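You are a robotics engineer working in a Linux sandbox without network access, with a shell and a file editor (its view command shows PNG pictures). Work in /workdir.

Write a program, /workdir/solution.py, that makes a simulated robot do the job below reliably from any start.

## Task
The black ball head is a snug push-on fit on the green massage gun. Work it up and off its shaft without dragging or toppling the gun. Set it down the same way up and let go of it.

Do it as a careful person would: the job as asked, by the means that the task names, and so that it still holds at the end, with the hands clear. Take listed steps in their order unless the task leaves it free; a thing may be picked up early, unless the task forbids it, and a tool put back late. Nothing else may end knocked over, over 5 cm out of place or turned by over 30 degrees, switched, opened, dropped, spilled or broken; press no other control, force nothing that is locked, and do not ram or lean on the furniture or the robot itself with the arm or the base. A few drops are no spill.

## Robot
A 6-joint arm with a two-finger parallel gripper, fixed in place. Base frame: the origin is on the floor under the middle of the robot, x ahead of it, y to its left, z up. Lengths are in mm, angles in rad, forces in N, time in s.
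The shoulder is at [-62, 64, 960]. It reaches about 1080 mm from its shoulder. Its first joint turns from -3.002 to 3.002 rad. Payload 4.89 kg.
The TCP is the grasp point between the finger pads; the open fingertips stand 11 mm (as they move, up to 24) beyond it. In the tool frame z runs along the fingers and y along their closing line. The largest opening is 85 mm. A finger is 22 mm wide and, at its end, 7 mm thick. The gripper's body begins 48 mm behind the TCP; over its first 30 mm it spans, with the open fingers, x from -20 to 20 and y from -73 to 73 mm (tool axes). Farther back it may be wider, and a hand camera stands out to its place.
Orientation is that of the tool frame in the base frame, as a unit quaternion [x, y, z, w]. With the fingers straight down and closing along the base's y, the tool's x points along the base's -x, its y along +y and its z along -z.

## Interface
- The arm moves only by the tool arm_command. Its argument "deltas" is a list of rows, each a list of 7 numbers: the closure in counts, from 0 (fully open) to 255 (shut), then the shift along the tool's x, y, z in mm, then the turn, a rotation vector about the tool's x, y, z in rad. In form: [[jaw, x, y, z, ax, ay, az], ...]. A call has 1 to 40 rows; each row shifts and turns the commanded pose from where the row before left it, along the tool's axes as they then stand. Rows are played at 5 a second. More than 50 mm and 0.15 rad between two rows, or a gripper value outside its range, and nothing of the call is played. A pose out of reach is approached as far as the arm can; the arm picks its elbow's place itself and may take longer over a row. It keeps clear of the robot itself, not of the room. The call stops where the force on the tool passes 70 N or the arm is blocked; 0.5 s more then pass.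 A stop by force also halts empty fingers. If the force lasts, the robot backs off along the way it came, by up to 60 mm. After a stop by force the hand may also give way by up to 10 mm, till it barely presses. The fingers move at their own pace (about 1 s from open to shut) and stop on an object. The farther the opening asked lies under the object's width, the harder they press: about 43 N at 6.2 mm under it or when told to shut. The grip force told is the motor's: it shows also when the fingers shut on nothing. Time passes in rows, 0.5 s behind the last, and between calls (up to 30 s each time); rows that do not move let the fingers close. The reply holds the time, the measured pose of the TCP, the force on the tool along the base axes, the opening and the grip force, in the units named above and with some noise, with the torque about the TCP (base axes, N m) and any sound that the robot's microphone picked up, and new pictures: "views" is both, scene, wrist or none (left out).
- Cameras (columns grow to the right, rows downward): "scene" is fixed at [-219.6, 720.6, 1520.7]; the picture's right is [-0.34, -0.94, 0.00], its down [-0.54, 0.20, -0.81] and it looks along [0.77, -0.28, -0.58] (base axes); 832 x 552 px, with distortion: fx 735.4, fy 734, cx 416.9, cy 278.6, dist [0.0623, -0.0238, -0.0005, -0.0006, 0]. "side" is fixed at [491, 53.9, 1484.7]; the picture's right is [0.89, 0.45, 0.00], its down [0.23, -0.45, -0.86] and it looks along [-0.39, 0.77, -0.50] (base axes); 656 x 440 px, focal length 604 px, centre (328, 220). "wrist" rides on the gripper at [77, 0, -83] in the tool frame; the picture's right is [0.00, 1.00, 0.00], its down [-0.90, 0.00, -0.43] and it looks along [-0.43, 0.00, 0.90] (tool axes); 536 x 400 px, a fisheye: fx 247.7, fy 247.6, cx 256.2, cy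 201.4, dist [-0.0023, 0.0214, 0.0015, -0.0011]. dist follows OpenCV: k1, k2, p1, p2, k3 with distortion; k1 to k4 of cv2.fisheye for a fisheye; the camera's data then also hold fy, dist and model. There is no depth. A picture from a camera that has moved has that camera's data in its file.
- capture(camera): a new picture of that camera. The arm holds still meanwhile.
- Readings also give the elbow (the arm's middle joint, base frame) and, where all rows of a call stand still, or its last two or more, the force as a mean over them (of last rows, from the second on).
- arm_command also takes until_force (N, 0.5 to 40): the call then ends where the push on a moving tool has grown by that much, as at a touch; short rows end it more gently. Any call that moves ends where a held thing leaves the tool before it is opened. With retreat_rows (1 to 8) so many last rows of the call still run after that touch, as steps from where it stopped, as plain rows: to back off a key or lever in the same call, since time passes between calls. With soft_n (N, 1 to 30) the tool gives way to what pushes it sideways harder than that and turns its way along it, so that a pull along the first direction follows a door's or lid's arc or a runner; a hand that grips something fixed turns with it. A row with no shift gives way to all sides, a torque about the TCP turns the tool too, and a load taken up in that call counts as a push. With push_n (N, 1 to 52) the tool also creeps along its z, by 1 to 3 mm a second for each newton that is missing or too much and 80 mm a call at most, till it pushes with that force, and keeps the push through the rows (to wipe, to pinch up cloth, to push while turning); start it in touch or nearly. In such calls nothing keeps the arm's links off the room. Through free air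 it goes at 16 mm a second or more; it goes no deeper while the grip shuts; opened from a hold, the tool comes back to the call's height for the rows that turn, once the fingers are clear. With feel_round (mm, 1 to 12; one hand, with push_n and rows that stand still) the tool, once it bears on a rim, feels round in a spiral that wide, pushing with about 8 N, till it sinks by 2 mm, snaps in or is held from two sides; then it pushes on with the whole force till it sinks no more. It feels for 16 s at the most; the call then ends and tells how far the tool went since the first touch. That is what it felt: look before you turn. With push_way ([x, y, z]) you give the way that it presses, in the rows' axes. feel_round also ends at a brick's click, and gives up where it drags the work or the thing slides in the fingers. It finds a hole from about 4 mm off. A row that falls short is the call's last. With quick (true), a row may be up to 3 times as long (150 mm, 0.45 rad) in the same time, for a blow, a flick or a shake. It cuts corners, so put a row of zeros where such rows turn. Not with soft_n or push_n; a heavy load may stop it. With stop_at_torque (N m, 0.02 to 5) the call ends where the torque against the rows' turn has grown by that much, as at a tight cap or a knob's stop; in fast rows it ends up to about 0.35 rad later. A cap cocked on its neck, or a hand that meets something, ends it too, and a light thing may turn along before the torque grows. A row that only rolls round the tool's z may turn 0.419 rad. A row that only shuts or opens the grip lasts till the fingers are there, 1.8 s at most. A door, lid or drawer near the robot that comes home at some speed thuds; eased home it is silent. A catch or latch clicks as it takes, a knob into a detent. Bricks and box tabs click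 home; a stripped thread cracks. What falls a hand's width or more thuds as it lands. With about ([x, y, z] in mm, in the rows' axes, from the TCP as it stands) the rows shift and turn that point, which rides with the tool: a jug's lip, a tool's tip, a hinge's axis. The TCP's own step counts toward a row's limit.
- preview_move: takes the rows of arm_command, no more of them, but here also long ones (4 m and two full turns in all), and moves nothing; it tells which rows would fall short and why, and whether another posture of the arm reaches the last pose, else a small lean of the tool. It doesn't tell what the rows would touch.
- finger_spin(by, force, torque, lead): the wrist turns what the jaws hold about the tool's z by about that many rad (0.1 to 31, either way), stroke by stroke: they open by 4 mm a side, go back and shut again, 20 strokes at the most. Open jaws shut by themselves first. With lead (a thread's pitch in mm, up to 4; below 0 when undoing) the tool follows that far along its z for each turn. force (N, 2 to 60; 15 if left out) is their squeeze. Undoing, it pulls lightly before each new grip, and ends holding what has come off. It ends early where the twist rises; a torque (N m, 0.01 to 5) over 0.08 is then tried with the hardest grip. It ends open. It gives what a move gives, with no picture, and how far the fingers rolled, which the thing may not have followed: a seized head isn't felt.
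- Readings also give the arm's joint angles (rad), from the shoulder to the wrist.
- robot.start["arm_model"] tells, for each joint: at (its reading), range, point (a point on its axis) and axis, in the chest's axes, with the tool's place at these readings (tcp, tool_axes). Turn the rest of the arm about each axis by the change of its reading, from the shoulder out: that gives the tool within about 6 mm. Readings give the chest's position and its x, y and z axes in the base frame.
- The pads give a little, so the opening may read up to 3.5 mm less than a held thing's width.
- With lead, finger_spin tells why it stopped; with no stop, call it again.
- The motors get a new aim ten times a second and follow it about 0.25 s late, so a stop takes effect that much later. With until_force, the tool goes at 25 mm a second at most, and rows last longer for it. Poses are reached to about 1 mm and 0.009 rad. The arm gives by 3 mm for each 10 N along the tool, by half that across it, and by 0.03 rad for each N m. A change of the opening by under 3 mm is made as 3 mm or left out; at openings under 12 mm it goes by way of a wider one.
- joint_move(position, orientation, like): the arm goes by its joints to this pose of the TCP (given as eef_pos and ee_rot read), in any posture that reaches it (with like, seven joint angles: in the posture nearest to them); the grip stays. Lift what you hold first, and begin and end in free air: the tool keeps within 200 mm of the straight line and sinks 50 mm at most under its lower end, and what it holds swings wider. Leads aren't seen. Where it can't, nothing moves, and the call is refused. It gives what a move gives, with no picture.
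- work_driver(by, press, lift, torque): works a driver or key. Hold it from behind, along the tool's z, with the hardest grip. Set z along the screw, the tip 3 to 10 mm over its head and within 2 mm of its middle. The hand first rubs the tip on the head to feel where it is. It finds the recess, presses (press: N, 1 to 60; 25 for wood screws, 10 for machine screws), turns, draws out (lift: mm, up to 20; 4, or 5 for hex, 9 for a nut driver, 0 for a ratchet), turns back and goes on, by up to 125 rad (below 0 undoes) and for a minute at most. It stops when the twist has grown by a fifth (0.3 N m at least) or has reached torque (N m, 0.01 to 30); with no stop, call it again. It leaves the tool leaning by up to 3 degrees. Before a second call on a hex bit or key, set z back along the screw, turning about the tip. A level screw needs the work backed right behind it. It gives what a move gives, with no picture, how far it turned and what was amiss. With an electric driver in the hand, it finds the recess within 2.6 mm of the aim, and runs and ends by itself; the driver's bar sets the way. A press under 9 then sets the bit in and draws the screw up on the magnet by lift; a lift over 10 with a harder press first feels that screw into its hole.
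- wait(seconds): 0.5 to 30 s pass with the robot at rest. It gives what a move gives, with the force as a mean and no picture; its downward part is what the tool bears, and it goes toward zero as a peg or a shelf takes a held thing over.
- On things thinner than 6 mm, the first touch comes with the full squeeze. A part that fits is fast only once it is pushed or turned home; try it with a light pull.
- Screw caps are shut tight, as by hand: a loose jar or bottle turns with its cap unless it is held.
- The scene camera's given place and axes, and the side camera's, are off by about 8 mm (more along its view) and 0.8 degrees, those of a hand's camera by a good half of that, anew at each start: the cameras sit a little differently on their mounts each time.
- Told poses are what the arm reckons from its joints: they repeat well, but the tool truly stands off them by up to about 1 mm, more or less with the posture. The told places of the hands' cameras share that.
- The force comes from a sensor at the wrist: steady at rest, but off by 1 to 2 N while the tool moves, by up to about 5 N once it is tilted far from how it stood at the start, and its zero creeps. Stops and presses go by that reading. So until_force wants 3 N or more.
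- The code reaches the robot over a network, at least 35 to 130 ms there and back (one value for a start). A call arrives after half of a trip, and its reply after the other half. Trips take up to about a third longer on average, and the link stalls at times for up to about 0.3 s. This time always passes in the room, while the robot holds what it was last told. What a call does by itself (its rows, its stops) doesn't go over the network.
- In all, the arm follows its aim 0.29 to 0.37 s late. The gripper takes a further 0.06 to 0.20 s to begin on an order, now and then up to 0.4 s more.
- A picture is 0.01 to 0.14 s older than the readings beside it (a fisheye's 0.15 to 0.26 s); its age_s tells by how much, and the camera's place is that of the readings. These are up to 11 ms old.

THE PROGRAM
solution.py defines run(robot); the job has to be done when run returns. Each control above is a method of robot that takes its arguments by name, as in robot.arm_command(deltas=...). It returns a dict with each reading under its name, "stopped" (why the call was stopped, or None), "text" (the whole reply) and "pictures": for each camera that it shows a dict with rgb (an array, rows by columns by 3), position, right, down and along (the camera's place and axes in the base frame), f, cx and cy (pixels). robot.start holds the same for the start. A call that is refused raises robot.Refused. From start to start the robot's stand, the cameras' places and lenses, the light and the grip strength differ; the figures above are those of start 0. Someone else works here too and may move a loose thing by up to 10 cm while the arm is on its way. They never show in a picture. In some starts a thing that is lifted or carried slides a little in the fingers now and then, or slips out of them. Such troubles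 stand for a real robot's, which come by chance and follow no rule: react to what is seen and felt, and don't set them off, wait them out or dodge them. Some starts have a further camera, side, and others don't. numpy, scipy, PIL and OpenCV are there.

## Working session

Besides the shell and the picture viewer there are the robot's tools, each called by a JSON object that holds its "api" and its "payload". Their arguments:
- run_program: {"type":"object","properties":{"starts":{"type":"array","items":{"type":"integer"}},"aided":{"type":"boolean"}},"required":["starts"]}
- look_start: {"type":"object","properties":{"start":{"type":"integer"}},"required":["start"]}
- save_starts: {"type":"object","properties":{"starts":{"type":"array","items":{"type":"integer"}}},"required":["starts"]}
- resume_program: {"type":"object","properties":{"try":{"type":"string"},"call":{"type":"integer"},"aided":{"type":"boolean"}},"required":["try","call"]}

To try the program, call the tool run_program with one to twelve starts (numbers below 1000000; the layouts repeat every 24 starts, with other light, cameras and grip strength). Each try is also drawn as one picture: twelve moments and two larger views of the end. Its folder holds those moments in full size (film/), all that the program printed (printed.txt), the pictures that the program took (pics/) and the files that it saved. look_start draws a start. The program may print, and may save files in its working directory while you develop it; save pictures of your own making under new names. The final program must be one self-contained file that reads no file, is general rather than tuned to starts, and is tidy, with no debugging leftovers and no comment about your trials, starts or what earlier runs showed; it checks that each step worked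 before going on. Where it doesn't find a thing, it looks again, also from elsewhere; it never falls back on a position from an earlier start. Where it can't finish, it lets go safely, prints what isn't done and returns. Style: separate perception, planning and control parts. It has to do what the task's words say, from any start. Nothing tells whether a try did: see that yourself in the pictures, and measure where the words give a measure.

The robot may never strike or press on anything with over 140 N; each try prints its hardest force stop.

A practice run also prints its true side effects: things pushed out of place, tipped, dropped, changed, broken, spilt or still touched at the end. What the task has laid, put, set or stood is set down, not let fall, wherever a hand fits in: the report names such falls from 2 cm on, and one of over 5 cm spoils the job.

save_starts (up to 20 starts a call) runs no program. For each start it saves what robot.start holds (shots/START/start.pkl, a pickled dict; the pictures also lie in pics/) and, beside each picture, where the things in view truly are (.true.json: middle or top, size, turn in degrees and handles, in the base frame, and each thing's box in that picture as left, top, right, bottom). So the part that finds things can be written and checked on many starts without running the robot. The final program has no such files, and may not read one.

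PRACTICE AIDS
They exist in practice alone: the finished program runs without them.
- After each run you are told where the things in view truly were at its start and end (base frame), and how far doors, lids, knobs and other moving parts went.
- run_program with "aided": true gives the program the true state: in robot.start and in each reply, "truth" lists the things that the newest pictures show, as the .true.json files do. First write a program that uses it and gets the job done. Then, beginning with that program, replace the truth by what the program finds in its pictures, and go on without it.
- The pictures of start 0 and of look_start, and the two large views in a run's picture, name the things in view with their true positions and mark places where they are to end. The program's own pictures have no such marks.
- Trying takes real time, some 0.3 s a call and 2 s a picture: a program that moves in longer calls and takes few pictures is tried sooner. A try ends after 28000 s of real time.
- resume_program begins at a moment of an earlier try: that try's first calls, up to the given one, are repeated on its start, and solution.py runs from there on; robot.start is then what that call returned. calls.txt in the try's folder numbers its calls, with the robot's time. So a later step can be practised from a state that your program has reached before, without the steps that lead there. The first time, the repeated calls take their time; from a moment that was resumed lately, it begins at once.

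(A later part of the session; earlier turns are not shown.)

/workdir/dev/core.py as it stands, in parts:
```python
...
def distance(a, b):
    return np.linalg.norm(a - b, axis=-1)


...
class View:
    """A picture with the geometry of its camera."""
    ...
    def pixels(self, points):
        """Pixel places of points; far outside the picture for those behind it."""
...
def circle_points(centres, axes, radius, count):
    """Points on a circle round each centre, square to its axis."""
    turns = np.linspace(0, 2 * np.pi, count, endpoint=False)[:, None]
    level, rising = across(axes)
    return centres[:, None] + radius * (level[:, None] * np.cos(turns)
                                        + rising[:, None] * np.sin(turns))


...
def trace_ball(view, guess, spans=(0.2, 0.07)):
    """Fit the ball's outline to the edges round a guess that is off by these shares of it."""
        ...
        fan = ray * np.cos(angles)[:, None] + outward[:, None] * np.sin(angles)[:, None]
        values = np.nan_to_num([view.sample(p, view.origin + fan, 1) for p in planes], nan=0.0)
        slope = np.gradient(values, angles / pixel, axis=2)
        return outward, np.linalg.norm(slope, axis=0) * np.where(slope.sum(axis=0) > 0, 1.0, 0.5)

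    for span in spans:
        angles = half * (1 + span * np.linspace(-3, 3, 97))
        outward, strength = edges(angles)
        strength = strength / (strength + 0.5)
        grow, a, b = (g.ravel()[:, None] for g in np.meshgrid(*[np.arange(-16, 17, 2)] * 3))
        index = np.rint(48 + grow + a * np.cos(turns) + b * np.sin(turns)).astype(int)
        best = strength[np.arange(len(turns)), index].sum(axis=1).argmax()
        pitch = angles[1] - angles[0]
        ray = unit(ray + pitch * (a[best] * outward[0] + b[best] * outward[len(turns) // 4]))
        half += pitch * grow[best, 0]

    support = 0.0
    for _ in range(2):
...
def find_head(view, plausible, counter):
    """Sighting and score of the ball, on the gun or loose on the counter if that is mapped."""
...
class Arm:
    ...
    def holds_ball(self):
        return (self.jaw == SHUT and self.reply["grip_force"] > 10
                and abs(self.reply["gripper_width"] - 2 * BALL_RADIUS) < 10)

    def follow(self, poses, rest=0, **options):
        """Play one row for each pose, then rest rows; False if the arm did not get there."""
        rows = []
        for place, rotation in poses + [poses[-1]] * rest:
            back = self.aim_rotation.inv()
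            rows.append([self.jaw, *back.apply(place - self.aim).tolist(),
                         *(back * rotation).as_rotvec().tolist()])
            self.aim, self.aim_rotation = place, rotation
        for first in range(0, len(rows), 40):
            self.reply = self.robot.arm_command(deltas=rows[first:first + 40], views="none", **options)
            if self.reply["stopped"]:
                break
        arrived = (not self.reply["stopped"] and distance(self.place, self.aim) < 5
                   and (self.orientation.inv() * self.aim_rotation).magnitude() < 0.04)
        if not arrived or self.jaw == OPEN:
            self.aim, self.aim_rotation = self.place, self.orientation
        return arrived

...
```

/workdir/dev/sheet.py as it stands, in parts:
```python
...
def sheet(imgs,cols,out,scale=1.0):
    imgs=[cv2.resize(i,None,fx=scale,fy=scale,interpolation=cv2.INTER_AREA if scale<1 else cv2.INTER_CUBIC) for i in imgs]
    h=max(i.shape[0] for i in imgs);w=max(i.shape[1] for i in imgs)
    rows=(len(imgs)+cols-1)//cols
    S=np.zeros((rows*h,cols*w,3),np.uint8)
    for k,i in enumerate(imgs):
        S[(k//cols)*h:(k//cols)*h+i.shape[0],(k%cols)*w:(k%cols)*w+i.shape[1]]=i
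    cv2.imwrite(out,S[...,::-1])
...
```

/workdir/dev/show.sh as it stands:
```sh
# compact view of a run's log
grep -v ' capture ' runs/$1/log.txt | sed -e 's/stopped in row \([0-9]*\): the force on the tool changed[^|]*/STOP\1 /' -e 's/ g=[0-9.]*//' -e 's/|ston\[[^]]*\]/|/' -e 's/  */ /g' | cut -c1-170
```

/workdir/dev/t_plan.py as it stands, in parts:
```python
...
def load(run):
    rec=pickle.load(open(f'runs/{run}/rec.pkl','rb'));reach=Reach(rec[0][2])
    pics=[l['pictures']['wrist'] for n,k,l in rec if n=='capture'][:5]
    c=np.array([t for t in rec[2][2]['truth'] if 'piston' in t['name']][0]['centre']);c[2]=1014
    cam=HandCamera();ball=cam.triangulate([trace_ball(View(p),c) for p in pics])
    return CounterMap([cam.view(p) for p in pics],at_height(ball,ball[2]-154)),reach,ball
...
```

View /workdir/start0/pics/000_scene.png

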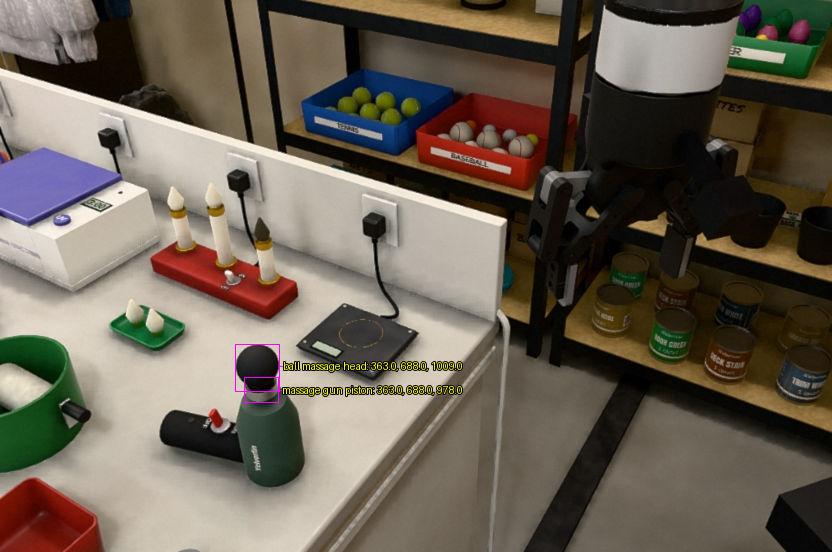

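{"api": "run_program", "payload": {"starts": [27,28,29], "aided": true}}

```text
start 27: the program ran to its end; ended at 126 s after 51 calls; force stops 0; side effects: none; picture: runs/012_start27/film.png
truly, at the start (base frame, mm): massage gun piston middle [182.0, 738.0, 978.0], slid to -0.0 (shut 0.0, open 8.0)
truly, at the end (base frame, mm): massage gun piston middle [180.0, 736.0, 978.0], slid to -0.0 (shut 0.0, open 8.0); ball massage head middle [349.0, 808.0, 887.0], turned -61.0 degrees; blackened candle bulb middle [505.0, 754.0, 978.0], turned -39.0 degrees; massage gun power switch middle [206.0, 796.0, 917.0], turned to -0.0 degrees (shut 0.0, open 36.0); candle bulb middle [558.0, 821.0, 1008.0], turned -39.0 degrees; right candle middle [505.0, 754.0, 925.0], turned to -0.0 degrees (shut -6.0, open 6.0); spare candle bulb middle [433.0, 908.0, 887.0], turned -39.0 degrees; window candle bridge power switch middle [508.0, 809.0, 902.0], turned to -0.0 degrees (shut 0.0, open 36.0); massage gun middle [200.0, 782.0, 915.0], turned 157.0 degrees; middle candle middle [558.0, 821.0, 940.0], turned to -0.0 degrees (shut -6.0, open 6.0); spare candle bulb middle [458.0, 939.0, 887.0], turned -39.0 degrees; spare bulb tray middle [446.0, 923.0, 867.0], turned -129.0 degrees; massage gun charger middle [379.0, 631.0, 868.0], turned -129.0 degrees; golf ball washer crank middle [295.0, 1026.0, 897.0], turned to 0.0 degrees (shut 0.0, open 360.0); window candle bridge middle [549.0, 828.0, 875.0], turned -129.0 degrees; massage gun charger plug middle [504.0, 595.0, 975.0], turned -129.0 degrees
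truly, parts that move: massage gun piston slides from 0 (shut) to 8 (open) mm: -0 at the start, -0 to 8 on the way, -0 at the end; massage gun power switch turns from 0 (shut) to 36 (open) degrees: -0 at the start, -0 to -0 on the way, -0 at the end; right candle turns from -6 (shut) to 6 (open) degrees: -0 at the start, -0 to -0 on the way, -0 at the end; golf ball washer crank turns from 0 (shut) to 360 (open) degrees: 0 at the start, 0 to 0 on the way, 0 at the end; window candle bridge power switch turns from 0 (shut) to 36 (open) degrees: -0 at the start, -0 to -0 on the way, -0 at the end; middle candle turns from -6 (shut) to 6 (open) degrees: -0 at the start, -0 to -0 on the way, -0 at the end
Done: the head is off the gun and stands upright on the counter.

start 28: the program ran to its end; ended at 121 s after 49 calls; force stops 0; side effects: none; picture: runs/012_start28/film.png
truly, at the start (base frame, mm): massage gun piston middle [379.0, 705.0, 978.0], slid to -0.0 (shut 0.0, open 8.0); bullet massage head middle [159.0, 705.0, 884.0], turned -2.0 degrees; flat massage head middle [218.0, 682.0, 877.0], turned -2.0 degrees
truly, at the end (base frame, mm): massage gun piston middle [378.0, 705.0, 978.0], slid to -0.0 (shut 0.0, open 8.0); ball massage head middle [444.0, 655.0, 887.0], turned 66.0 degrees; massage gun middle [368.0, 754.0, 915.0], turned -168.0 degrees; massage gun power switch middle [365.0, 769.0, 917.0], turned to -0.0 degrees (shut 0.0, open 36.0); massage gun charger middle [600.0, 736.0, 868.0], turned -92.0 degrees; flat massage head middle [218.0, 682.0, 877.0], turned -2.0 degrees; massage gun charger plug middle [723.0, 780.0, 975.0], turned -92.0 degrees; blackened candle bulb middle [630.0, 910.0, 978.0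], turned -2.0 degrees; massage gun charger cord middle [704.0, 756.0, 887.0]; right candle middle [630.0, 910.0, 925.0], turned to -0.0 degrees (shut -6.0, open 6.0); bullet massage head middle [159.0, 705.0, 884.0], turned -2.0 degrees; window candle bridge power switch middle [600.0, 956.0, 902.0], turned to -0.0 degrees (shut 0.0, open 36.0); dead battery tub middle [164.0, 835.0, 887.0], turned -92.0 degrees; spare candle bulb middle [481.0, 991.0, 887.0], turned -2.0 degrees; candle bulb middle [634.0, 994.0, 1008.0], turned -2.0 degrees; middle candle middle [634.0, 994.0, 940.0], turned to -0.0 degrees (shut -6.0, open 6.0)
truly, parts that move: massage gun piston slides from 0 (shut) to 8 (open) mm: -0 at the start, -0 to 8 on the way, -0 at the end; massage gun power switch turns from 0 (shut) to 36 (open) degrees: -0 at the start, -0 to -0 on the way, -0 at the end; right candle turns from -6 (shut) to 6 (open) degrees: -0 at the start, -0 to -0 on the way, -0 at the end; golf ball washer crank turns from 0 (shut) to 360 (open) degrees: 0 at the start, 0 to 0 on the way, 0 at the end; window candle bridge power switch turns from 0 (shut) to 36 (open) degrees: -0 at the start, -0 to -0 on the way, -0 at the end; middle candle turns from -6 (shut) to 6 (open) degrees: -0 at the start, -0 to -0 on the way, -0 at the end
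Done: the head is off the gun and stands upright on the counter.

start 29: the program ran to its end; ended at 116 s after 48 calls; force stops 0; side effects: none; picture: runs/012_start29/film.png
truly, at the start (base frame, mm): massage gun piston middle [309.0, 728.0, 978.0], slid to -0.0 (shut 0.0, open 8.0); ball massage head middle [309.0, 728.0, 1009.0], turned 2.0 degrees; flat massage head middle [151.0, 692.0, 877.0], turned 2.0 degrees; bullet massage head middle [90.0, 710.0, 884.0], turned 2.0 degrees; massage gun middle [294.0, 776.0, 915.0], turned -163.0 degrees; massage gun power switch middle [290.0, 791.0, 917.0], turned to -0.0 degrees (shut 0.0, open 36.0); dead battery tub middle [85.0, 839.0, 887.0], turned -88.0 degrees
truly, at the end (base frame, mm): massage gun piston middle [309.0, 727.0, 978.0], slid to -0.0 (shut 0.0, open 8.0); ball massage head middle [374.0, 678.0, 887.0], turned 59.0 degrees; massage gun middle [295.0, 776.0, 915.0], turned -163.0 degrees; massage gun power switch middle [290.0, 791.0, 917.0], turned to -0.0 degrees (shut 0.0, open 36.0); massage gun charger middle [528.0, 776.0, 868.0], turned -88.0 degrees; flat massage head middle [151.0, 692.0, 877.0], turned 2.0 degrees; massage gun charger plug middle [646.0, 831.0, 975.0], turned -88.0 degrees; blackened candle bulb middle [543.0, 952.0, 978.0], turned 2.0 degrees; massage gun charger cord middle [629.0, 805.0, 887.0]; bullet massage head middle [90.0, 710.0, 884.0], turned 2.0 degrees; right candle middle [543.0, 952.0, 925.0], turned to -0.0 degrees (shut -6.0, open 6.0); dead battery tub middle [85.0, 839.0, 887.0], turned -88.0 degrees; window candle bridge power switch middle [509.0, 996.0, 902.0], turned to -0.0 degrees (shut 0.0, open 36.0);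 spare candle bulb middle [388.0, 1021.0, 887.0], turned 2.0 degrees; candle bulb middle [540.0, 1037.0, 1008.0], turned 2.0 degrees; middle candle middle [540.0, 1037.0, 940.0], turned to -0.0 degrees (shut -6.0, open 6.0)
truly, parts that move: massage gun piston slides from 0 (shut) to 8 (open) mm: -0 at the start, -0 to 8 on the way, -0 at the end; massage gun power switch turns from 0 (shut) to 36 (open) degrees: -0 at the start, -0 to -0 on the way, -0 at the end; right candle turns from -6 (shut) to 6 (open) degrees: -0 at the start, -0 to -0 on the way, -0 at the end; golf ball washer crank turns from 0 (shut) to 360 (open) degrees: 0 at the start, 0 to 0 on the way, 0 at the end; window candle bridge power switch turns from 0 (shut) to 36 (open) degrees: -0 at the start, -0 to -0 on the way, -0 at the end; middle candle turns from -6 (shut) to 6 (open) degrees: -0 at the start, -0 to -0 on the way, -0 at the end
Done: the head is off the gun and stands upright on the counter.
```

```bash
cd /workdir && sh dev/show.sh 012_start27
```

```text
## find_head 0.78 0.76 [ 181.1 733. 1016.4]
## find_head 0.78 0.71 [ 183. 732.5 1007.5]
 1 arm24 t=6.2 p=[181.4,732.3,1157.3] F=[0.08,0.01,-0.11] w=85.1 |n-0.0 |head[182,738,1009]y-39t0 | gun[202,784,915]y156t0 
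## find_head 0.36 0.82 [ 178.9 741.9 1006.2]
 3 arm13 t=10.0 p=[178.8,741.9,1156.5] F=[0.13,0.07,-0.27] w=85.1 |n-0.0 |head[182,738,1009]y-39t0 | gun[202,784,915]y156t0 
## find_head 0.61 0.89 [ 185.1 741.2 1006.3]
 5 arm5 t=12.1 p=[184.9,741.1,1091.5] F=[-0.01,0.28,-0.39] w=85.1 |n-0.0 |head[182,738,1009]y-39t0 | gun[202,784,915]y156t0 
## find_head 0.66 0.83 [ 185.5 741.3 1006.4]
 7 arm24 t=18.2 p=[184.7,741.2,1091.6] F=[-0.17,0.39,0.1] w=85.1 |n-0.0 |head[182,738,1009]y-39t0 | gun[202,784,915]y156t0 
## find_head 0.70 0.88 [ 176.9 735.6 1006.8]
 9 arm13 t=21.9 p=[177.5,735.4,1066.3] F=[-0.41,0.26,0.54] w=85.1 |n-0.0 |head[182,738,1009]y-39t0 | gun[202,784,915]y156t0 
## find_head 0.20 0.47 [ 179.4 739.2 1012.2]
## least_squares [ 181.9 737.7 1010.8 -2.5 -1.4 0.6] 1.73 0.59
 11 arm3 t=24.0 p=[181.8,737.1,1066.4] F=[-0.67,0.23,0.21] w=85.1 |n-0.0 |head[182,738,1009]y-39t0 | gun[202,784,915]y156t0 
 12 arm4 t=25.6 p=[182.3,735.8,1059.5] F=[-0.2,-0.12,0.45] w=85.1 |n-0.0 |head[182,738,1009]y-39t0 | gun[202,784,915]y156t0 
## ball_is_at True 0.82 6.15 0.55
 14 arm17 t=30.0 p=[182.1,737.0,1014.4] F=[-0.68,0.02,0.78] w=85.1 |n-0.0 |head[182,738,1009]y-39t0 | gun[202,784,915]y156t0 
## ball_is_at True 0.81 5.52 0.67
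 16 arm5 t=32.0 p=[182.0,736.9,1014.5] F=[-0.36,-0.16,0.64] w=85.1 |n-0.0 |head[182,738,1009]y-39t0 | gun[202,784,915]y156t0 
 17 arm8 t=35.4 p=[181.8,736.8,1014.8] F=[-0.78,-0.29,0.83] w=43.6 |n-0.0 |head[182,738,1009]y-39t0 | gun[202,784,915]y156t0 
 18 arm8 t=37.8 p=[181.6,736.6,1021.1] F=[-0.82,-0.03,-0.79] w=43.6 |n6.2 |head[182,738,1016]y-39t0 | gun[202,784,915]y156t0 
 19 arm5 t=39.6 p=[181.5,736.7,1021.8] F=[-0.69,0.11,-0.61] w=43.6 |n7.0 |head[182,738,1016]y-39t0 | gun[202,784,915]y156t0 
 20 arm5 t=41.4 p=[181.6,736.6,1022.4] F=[-0.66,-0.13,-0.83] w=43.6 |n7.8 |head[182,738,1017]y-39t0 | gun[202,784,915]y156t0 
 21 arm5 t=43.2 p=[181.6,736.7,1022.6] F=[-0.4,-0.02,-2.05] w=43.6 |n8.0 |head[182,738,1017]y-39t0 | gun[202,784,915]y156t0 
 22 arm20 t=48.0 p=[182.1,737.0,1023.5] F=[0.13,0.34,-0.66] w=43.6 |n7.3 |head[182,738,1018]y-39t0 | gun[202,784,915]y157t0 
## rock 
 23 arm5 t=49.8 p=[182.0,736.8,1024.2] F=[0.07,-0.08,-0.7] w=43.6 |n8.0 |head[182,738,1019]y-39t0 | gun[202,784,915]y157t0 
 24 arm5 t=51.6 p=[182.2,737.0,1024.3] F=[-0.02,-0.06,-2.33] w=43.6 |n8.0 |head[183,738,1019]y-39t0 | gun[202,784,915]y157t1 
 25 arm20 t=56.4 p=[182.1,737.1,1025.2] F=[0.65,0.0,-0.82] w=43.6 |n7.7 |head[183,738,1020]y-39t0 | gun[202,784,915]y157t1 
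## rock 
 26 arm5 t=58.1 p=[182.3,737.2,1025.5] F=[0.31,0.2,-1.72] w=43.6 |n8.0 |head[183,738,1020]y-39t0 | gun[202,784,915]y157t1 
 27 arm20 t=63.0 p=[181.8,737.0,1026.1] F=[0.61,-0.17,-0.5] w=43.6 |n7.8 |head[182,738,1021]y-39t1 | gun[201,784,915]y157t1 
## rock 
 28 arm5 t=64.7 p=[182.2,737.2,1026.4] F=[0.29,-0.13,-2.32] w=43.6 |n8.0 |head[182,738,1021]y-39t1 | gun[202,784,915]y157t1 
 29 arm20 t=69.5 p=[181.6,736.8,1028.1] F=[-0.56,0.09,-0.03] w=43.6 |n-0.0 |head[182,738,1023]y-39t0 | gun[200,782,915]y157t0 
## rock 
 30 arm5 t=71.3 p=[181.7,737.0,1028.9] F=[-0.64,0.14,-0.01] w=43.6 |n-0.0 |head[182,738,1024]y-39t0 | gun[200,782,915]y157t0 
 31 arm5 t=73.1 p=[181.4,737.1,1029.9] F=[-0.55,0.0,-0.19] w=43.6 |n-0.0 |head[182,738,1024]y-39t0 | gun[200,782,915]y157t0 
 32 arm5 t=74.9 p=[181.5,737.0,1030.9] F=[-0.37,-0.15,-0.27] w=43.6 |n-0.0 |head[182,738,1025]y-39t0 | gun[200,782,915]y157t0 
 33 arm5 t=76.7 p=[181.6,737.0,1031.7] F=[-0.32,-0.08,-0.2] w=43.6 |n-0.0 |head[182,738,1026]y-39t0 | gun[200,782,915]y157t0 
 34 arm5 t=78.5 p=[181.7,737.1,1032.6] F=[-0.48,-0.06,-0.27] w=43.6 |n-0.0 |head[182,738,1027]y-39t0 | gun[200,782,915]y157t0 
 35 arm18 t=82.8 p=[181.5,736.6,1055.9] F=[-0.91,0.03,-0.14] w=43.6 |n-0.0 |head[182,737,1050]y-39t0 | gun[200,782,915]y157t0 
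## work_off True
## choose_spot [349.9 809.7 856.8] [ 16. 25. -96.] [-51. -81. -30.] 196.00 20.62
 36 arm10 t=85.6 p=[348.7,809.0,1055.7] F=[-0.51,-0.26,-0.03] w=43.6 |n-0.0 |head[349,810,1050]y-49t0 | gun[200,782,915]y157t0 
## spot_is_bare True
 38 arm4 t=87.4 p=[349.2,809.1,1055.8] F=[-0.46,-0.11,0.0] w=43.6 |n-0.0 |head[350,810,1050]y-61t0 | gun[200,782,915]y157t0 
 39 arm30 t=94.2 p=[348.9,807.6,917.6] F=[-0.39,-0.12,0.38] w=43.6 |n-0.0 |head[349,808,912]y-61t0 | gun[200,782,915]y157t0 
 40 arm40 t=101.2 p=[348.5,807.2,892.4] F=[0.2,0.0,0.8] w=43.6 STOP32 |n-0.0 |head[349,808,887]y-61t0 | gun[200,782,915]y157t0 
 41 arm20 t=102.8 p=[348.5,807.1,892.4] F=[0.1,-0.1,1.2] w=43.6 STOP5 |n-0.0 |head[349,808,887]y-61t0 | gun[200,782,915]y157t0 
## touch_down True -0.42
 42 arm8 t=106.0 p=[348.5,807.1,892.4] F=[0.12,-0.06,0.44] w=85.1 |n-0.0 |head[349,808,887]y-61t0 | gun[200,782,915]y157t0 
 43 arm16 t=109.9 p=[347.7,806.6,1056.6] F=[-0.38,0.07,0.07] w=85.1 |n-0.0 |head[349,808,887]y-61t0 | gun[200,782,915]y157t0 
 44 arm5 t=111.7 p=[347.4,806.7,1056.4] F=[-0.38,-0.34,0.0] w=85.1 |n-0.0 |head[349,808,887]y-61t0 | gun[200,782,915]y157t0 
## find_head 1.00 1.00 [350.3 811.7 881.6]
 46 arm13 t=115.6 p=[350.4,811.6,1096.3] F=[-0.24,0.05,-0.04] w=85.1 |n-0.0 |head[349,808,887]y-61t0 | gun[200,782,915]y157t0 
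## find_head 1.00 1.00 [352.4 808.7 881. ]
 48 arm24 t=121.5 p=[353.5,808.6,1095.0] F=[-0.29,0.21,-0.05] w=85.1 |n-0.0 |head[349,808,887]y-61t0 | gun[200,782,915]y157t0 
## find_head 1.00 1.00 [346.8 811. 881.3]
 50 arm13 t=125.3 p=[346.7,811.1,1070.9] F=[-0.04,0.2,0.59] w=85.1 |n-0.0 |head[349,808,887]y-61t0 | gun[200,782,915]y157t0 
## find_head 1.00 1.00 [350.6 812.9 882.6]
## least_squares [349.3 809. 891.3 0.1 -0.1 -0.1] 1.23 0.62
```

View /workdir/runs/012_start27/film.png

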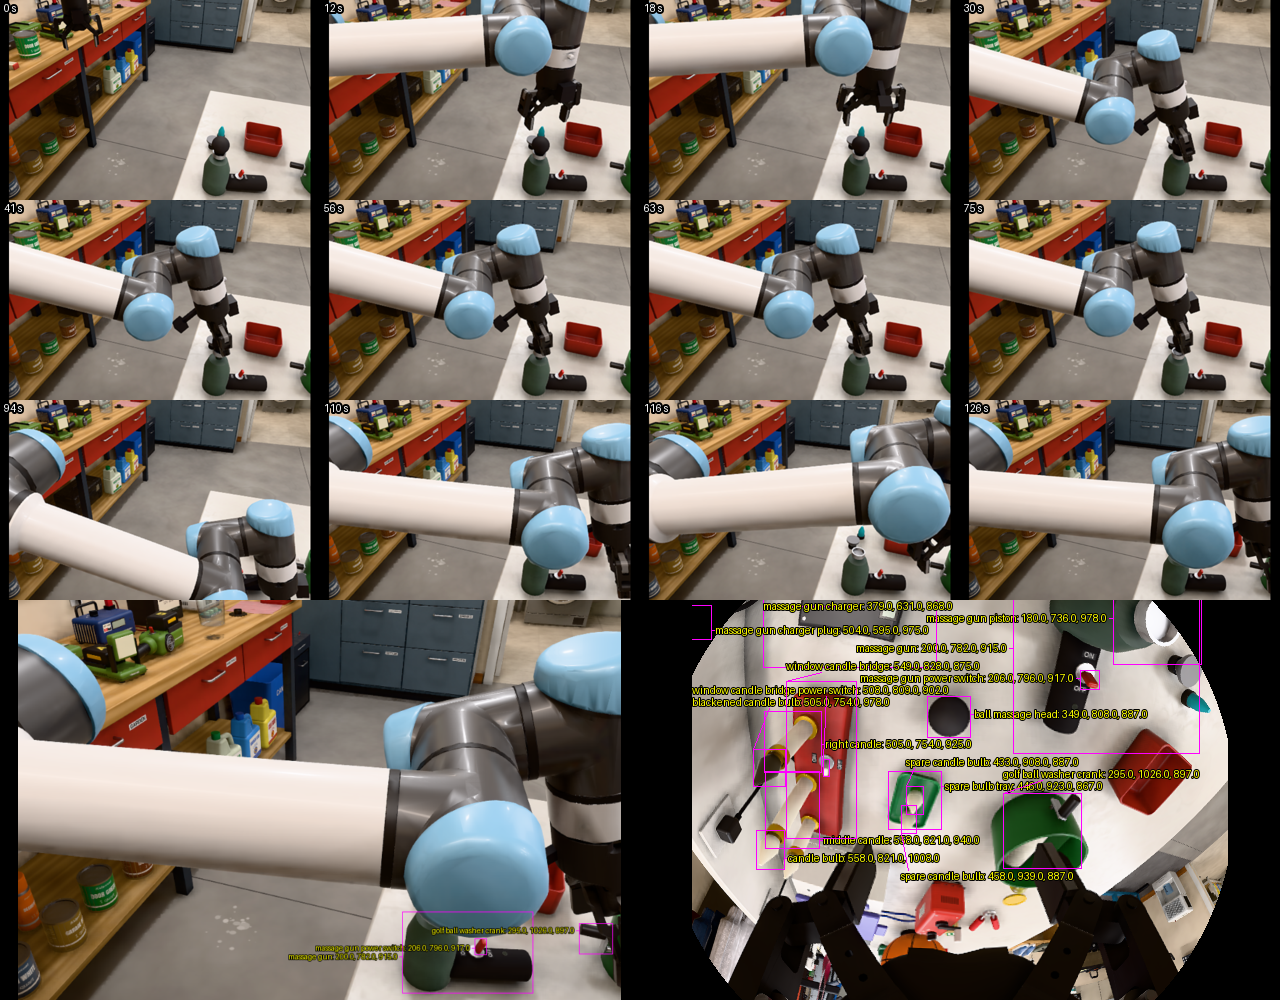

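```bash
cd /workdir && for r in runs/01[0-2]_start*; do echo $r; grep -E "^## (least_squares|find_head)" $r/log.txt | cut -c1-90 | head -9 | awk '{printf "%s | ", $0} END {print ""}' | sed -e 's/## find_head//g' -e 's/\[[^]]*\] |/|/g'; done; ls runs/012_start27/pics | head -40
```

```text
runs/010_start14
 0.72 0.81 |  0.91 0.88 |  0.38 0.82 |  0.66 0.86 |  0.77 0.86 |  0.71 1.00 |  0.71 0.76 | ## least_squares [ 301.3  725.8 1015.2   -0.7    2.4    5.5] 1.84 0.07 |  0.49 0.78 | 
runs/010_start21
 0.54 0.67 |  0.84 0.82 |  0.33 0.89 |  0.58 0.93 |  0.82 0.86 |  0.69 0.97 |  0.56 0.71 | ## least_squares [ 283.4  718.  1015.     1.4    0.6    0.6] 1.43 0.29 |  1.00 1.00 | 
runs/010_start22
 0.77 0.82 |  0.76 0.81 |  0.51 0.90 |  0.91 0.86 |  0.93 0.85 |  0.57 0.90 |  0.83 0.86 | ## least_squares [ 463.7  631.2 1013.    -2.    -0.8   -3.8] 1.26 0.36 |  1.00 1.00 | 
runs/011_start24
 0.82 0.86 |  0.68 0.85 |  0.39 0.90 |  0.83 0.94 |  0.83 0.85 |  0.75 0.92 |  0.73 0.74 | ## least_squares [ 363.1  687.6 1014.4   -1.7   -0.7   -1.9] 0.62 0.30 |  0.96 0.93 | 
runs/011_start25
 0.95 0.86 |  0.96 0.81 |  0.60 0.81 |  0.75 0.86 |  0.81 0.90 |  0.86 0.99 |  0.87 0.79 | ## least_squares [ 276.7  797.  1013.5   -1.1   -1.5   -1.2] 0.78 0.39 |  1.00 0.89 | 
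runs/011_start26
 0.75 0.86 |  0.64 0.76 |  0.44 0.89 |  0.78 0.92 |  0.83 0.86 |  0.40 0.94 |  0.66 0.88 | ## least_squares [ 254.4  752.9 1016.6   -0.9    1.4    1.6] 0.56 0.04 |  1.00 0.82 | 
runs/011_start27
 0.78 0.76 |  0.78 0.71 |  0.38 0.81 |  0.64 0.90 |  0.57 0.88 |  0.69 0.92 |  0.71 0.78 | ## least_squares [ 181.6  737.7 1012.9   -3.2   -0.8   -4.6] 1.52 0.34 |  0.88 0.81 | 
runs/012_start27
 0.78 0.76 |  0.78 0.71 |  0.36 0.82 |  0.61 0.89 |  0.66 0.83 |  0.70 0.88 |  0.20 0.47 | ## least_squares [ 181.9  737.7 1010.8   -2.5   -1.4    0.6] 1.73 0.59 |  1.00 1.00 | 
runs/012_start28
 0.79 0.81 |  0.85 0.75 |  0.47 0.79 |  0.84 0.86 |  0.92 0.88 |  0.44 0.85 |  0.63 0.86 | ## least_squares [ 379.   705.1 1014.6    3.6    3.6    1.1] 1.21 0.33 |  1.00 1.00 | 
runs/012_start29
 0.86 0.88 |  0.76 0.74 |  0.70 0.90 |  0.93 0.90 |  0.91 0.88 |  0.58 0.86 |  0.83 0.82 | ## least_squares [ 309.1  728.  1016.4    0.9   -2.8   -2.7] 0.93 0.28 |  1.00 1.00 | 
000_scene.json
000_scene.png
000_side.json
000_side.png
000_wrist.json
000_wrist.png
003_wrist.json
003_wrist.png
005_wrist.json
005_wrist.png
008_wrist.json
008_wrist.png
011_wrist.json
011_wrist.png
013_wrist.json
013_wrist.png
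017_wrist.json
017_wrist.png
020_wrist.json
020_wrist.png
050_wrist.json
050_wrist.png
061_wrist.json
061_wrist.png
063_wrist.json
063_wrist.png
066_wrist.json
066_wrist.png
069_wrist.json
069_wrist.png
```

```bash
cd /workdir && cat dev/t_margin.py; cat dev/zoom.py; cat dev/sheet.py
```

```text
import pickle,sys,glob,time
exec(open('dev/core.py').read())
np.set_printoptions(precision=2,suppress=True,linewidth=200)
def both(view,reach,c):
    s,a=find_head_on_gun(view,lambda p:np.linalg.norm(p-c,axis=-1)<70)
    ray=unit(c-view.origin)
    f,b=find_head_on_gun(view,lambda p:reach.plausible(p)&(np.linalg.norm(np.cross(unit(p-view.origin),c-view.origin),axis=-1)>15))
    if f and np.linalg.norm(f.centre-c)<70: f=None
    return (a if s else 0),(b if f else 0),(np.append(f.centre,[100*f.support,100*ball_score(view,f.centre[None])[0]]) if f else None),s.support if s else 0
def truth(d):
    c=np.array([t for t in d['truth'] if 'piston' in t['name']][0]['centre']);c[2]=1014;return c
if sys.argv[1]=='w':
  for r in sorted(glob.glob('runs/00[789]*')):
    rec=pickle.load(open(r+'/rec.pkl','rb'));reach=Reach(rec[0][2]);c=truth(rec[0][2])
    pics=[rec[0][2]['pictures']['wrist']]+[l['pictures']['wrist'] for n,k,l in rec if n=='capture'][:4]
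    o=[both(View(p),reach,c) for p in pics]
    print(r[5:],np.array([x[0] for x in o]),np.array([x[3] for x in o]),np.array([x[1] for x in o]),[x[2].astype(int) for x in o if x[1]>0.25])
else:
  import json
  for s in range(40):
    d=pickle.load(open(f'shots/{s}/start.pkl','rb'));reach=Reach(d);c=None
    for j in glob.glob(f'shots/{s}/pics/*.true.json'):
        T=json.load(open(j));T=T if isinstance(T,list) else T.get('things',T)
        for t in T:
            if 'piston' in t['name'] or t['name']=='ball massage head': c=np.array(t.get('centre',t.get('middle')),float);c[2]=1014
    o=[both(View(d['pictures'][n]),reach,c) for n in ('scene','side','wrist')]
    print(s,np.array([x[0] for x in o]),np.array([x[1] for x in o]),[x[2].astype(int) for x in o if x[1]>0.25])
import pickle,json,sys,cv2,numpy as np
sys.path.insert(0,'dev')
from sheet import sheet
ims=[]
for s in [5,14,23,29,32,35,15,12]:
    d=pickle.load(open(f'shots/{s}/start.pkl','rb'))
    t=json.load(open(f'shots/{s}/pics/000_scene.true.json'))['things'][0]['box']
    cx,cy=(t[0]+t[2])//2,(t[1]+t[3])//2
    im=np.pad(d['pictures']['scene']['rgb'],((100,100),(100,100),(0,0)))
    c=im[cy+100-75:cy+100+75,cx+100-55:cx+100+55].astype(np.float32)/255
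    ims.append((c**0.6*255).astype(np.uint8))
sheet(ims,4,'dev/b.png',4)
import pickle,sys,cv2,numpy as np
def sheet(imgs,cols,out,scale=1.0):
    imgs=[cv2.resize(i,None,fx=scale,fy=scale,interpolation=cv2.INTER_AREA if scale<1 else cv2.INTER_CUBIC) for i in imgs]
    h=max(i.shape[0] for i in imgs);w=max(i.shape[1] for i in imgs)
    rows=(len(imgs)+cols-1)//cols
    S=np.zeros((rows*h,cols*w,3),np.uint8)
    for k,i in enumerate(imgs):
        S[(k//cols)*h:(k//cols)*h+i.shape[0],(k%cols)*w:(k%cols)*w+i.shape[1]]=i
    cv2.imwrite(out,S[...,::-1])
if __name__=='__main__':
    cam=sys.argv[1];a,b=int(sys.argv[2]),int(sys.argv[3])
    ims=[]
    for s in range(a,b):
        d=pickle.load(open(f'shots/{s}/start.pkl','rb'))
        im=d['pictures'][cam]['rgb'].copy()
        cv2.putText(im,str(s),(10,40),0,1.3,(255,255,0),3)
        ims.append(im)
    sheet(ims,int(sys.argv[4]),sys.argv[6],float(sys.argv[5]))
```

```bash
cd /workdir && cat > dev/t_one.py <<'E'
import pickle,sys
sys.path.insert(0,'dev')
from sheet import sheet
exec(open('dev/core.py').read())
np.set_printoptions(precision=2,suppress=True,linewidth=200)
ims=[]
for r in ('011_start27','012_start27'):
    rec=pickle.load(open(f'runs/{r}/rec.pkl','rb'))
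    pics=[l['pictures']['wrist'] for n,k,l in rec if n=='capture']
    v=View(pics[4]);c=np.array([182,738,1014.])
    s,sc=find_head(v,lambda p:distance(p,c)<45,None)
    print(sc,s.support,s.centre, pics[4].get('age_s'))
    for g in (c,c+[2,2,-3],c+[-3,0,3]):
        t=trace_ball(v,g);print('  ',t.support,t.centre)
        t=trace_ball(v,g,(0.07,));print('  ',t.support,t.centre)
    im=(np.clip(v.rgb/255,0,1)**0.6*255).astype(np.uint8)
    u=v.pixels(s.centre).astype(int)
    big=cv2.resize(im,None,fx=5,fy=5,interpolation=cv2.INTER_CUBIC)
    ray=s.ray;P=v.pixels(circle_points((v.origin+ray*100)[None],ray[None],100*np.tan(s.half_angle),40)[0])
    for p in P: cv2.circle(big,tuple(((p+0.5)*5).astype(int)),2,(255,0,0),-1)
    ims.append(big[(u[1]-60)*5:(u[1]+60)*5,(u[0]-60)*5:(u[0]+60)*5])
sheet(ims,2,'dev/a.png')
E
python3 dev/t_one.py
```

```text
0.7137442090776233 0.7777777777777778 [ 179.15  743.68 1008.34] 0.252
   0.7777777777777778 [ 179.15  743.68 1008.35]
   0.4583333333333333 [ 179.15  739.41 1011.94]
   0.7916666666666666 [ 179.15  743.67 1008.35]
   0.2777777777777778 [ 179.31  732.92 1018.01]
   0.5277777777777778 [ 179.19  741.51 1010.16]
   0.7916666666666666 [ 179.15  743.68 1008.35]
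0.20074818664126926 0.4722222222222222 [ 179.37  739.19 1012.17] 0.224
   0.4861111111111111 [ 179.36  739.19 1012.17]
   0.4861111111111111 [ 179.4   739.28 1012.16]
   0.4861111111111111 [ 179.36  739.18 1012.17]
   0.2777777777777778 [ 179.73  733.26 1018.06]
   0.4722222222222222 [ 179.37  739.2  1012.16]
   0.7777777777777778 [ 179.22  743.84 1008.13]
```

View /workdir/dev/a.png

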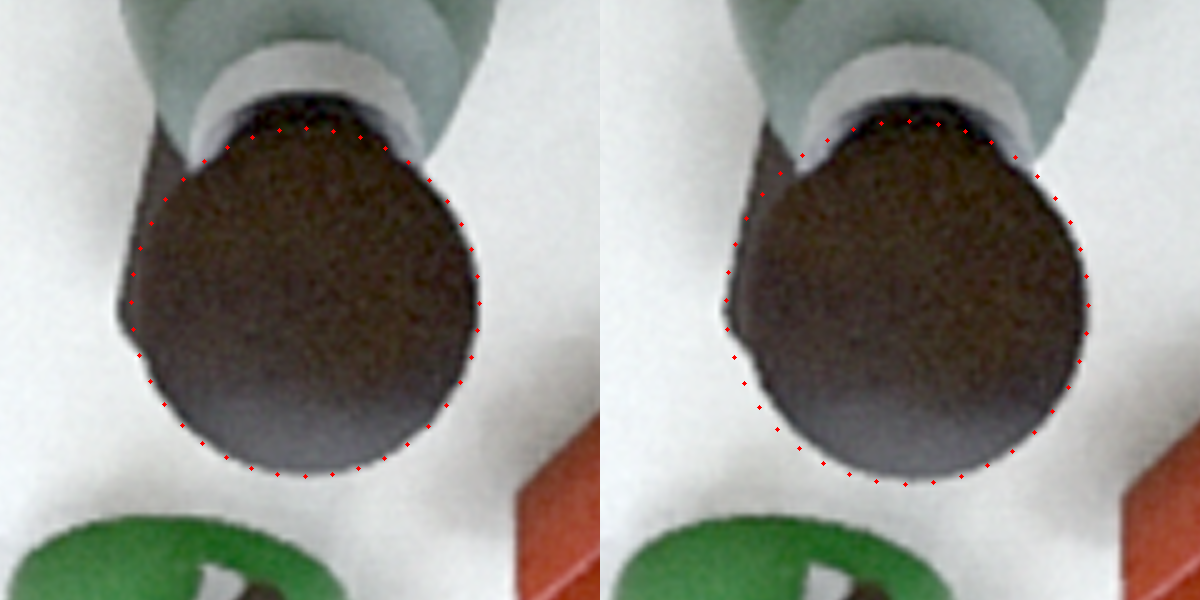

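```bash
cd /workdir && cat > dev/t_trace.py <<'E'
import pickle,sys,glob,time
src=open('dev/core.py').read()
A={};exec(src,A)
variants={'old':src}
old='''        strength = strength / (strength + 0.5)
'''
for name,sig,sat in (('nms.5',0.5,0.5),('nms.35',0.35,0.5),('nms.35s.2',0.35,0.2),('nms.5s.2',0.5,0.2)):
    variants[name]=src.replace(old,f'''        crests = strength >= ndimage.maximum_filter1d(strength, 3)
        strength = ndimage.gaussian_filter1d(crests * strength / (strength + {sat}),
                                             max({sig} * pixel / (angles[1] - angles[0]), 1.5))
''')
M={}
for k,s in variants.items():
    M[k]={};exec(s,M[k])
import numpy as np
rng=np.random.default_rng(0)
cases=[]
for r in sorted(glob.glob('runs/009*')+glob.glob('runs/01*')):
    rec=pickle.load(open(r+'/rec.pkl','rb'))
    for n,k,l in rec[1:]:
        if n=='arm_command' and l['gripper_width']<80: break
        if n=='capture' and 'wrist' in l['pictures']:
            t=[t for t in l['truth'] if t['name']=='ball massage head']
            if t: cases.append((r,l['pictures']['wrist'],np.array(t[0]['centre'])+[0,0,5.]))
print(len(cases))
res={k:[] for k in M}
for r,p,c in cases:
    v=A['View'](p)
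    for j in range(2):
        g=c+rng.normal(size=3)*2+A['unit'](c-v.origin)*rng.normal()*0.05*np.linalg.norm(c-v.origin)
        for k in M:
            s=M[k]['trace_ball'](v,g)
            res[k].append(s.support if s else 0)
best=np.max([res[k] for k in M],axis=0).reshape(-1,2).max(1).repeat(2)
for k in M:
    d=best-np.array(res[k]);print(k,np.mean(res[k]).round(3),(d>0.1).sum(),(d>0.2).sum(),len(d), np.min(res[k]))
E
time python3 dev/t_trace.py
```

```text
125
old 0.821 16 8 250 0.2222222222222222
nms.5 0.826 7 7 250 0.2222222222222222
nms.35 0.824 8 8 250 0.20833333333333334
nms.35s.2 0.824 8 8 250 0.1527777777777778
nms.5s.2 0.824 8 8 250 0.1527777777777778
real	0m27.641s
user	0m27.195s
sys	0m0.540s
```

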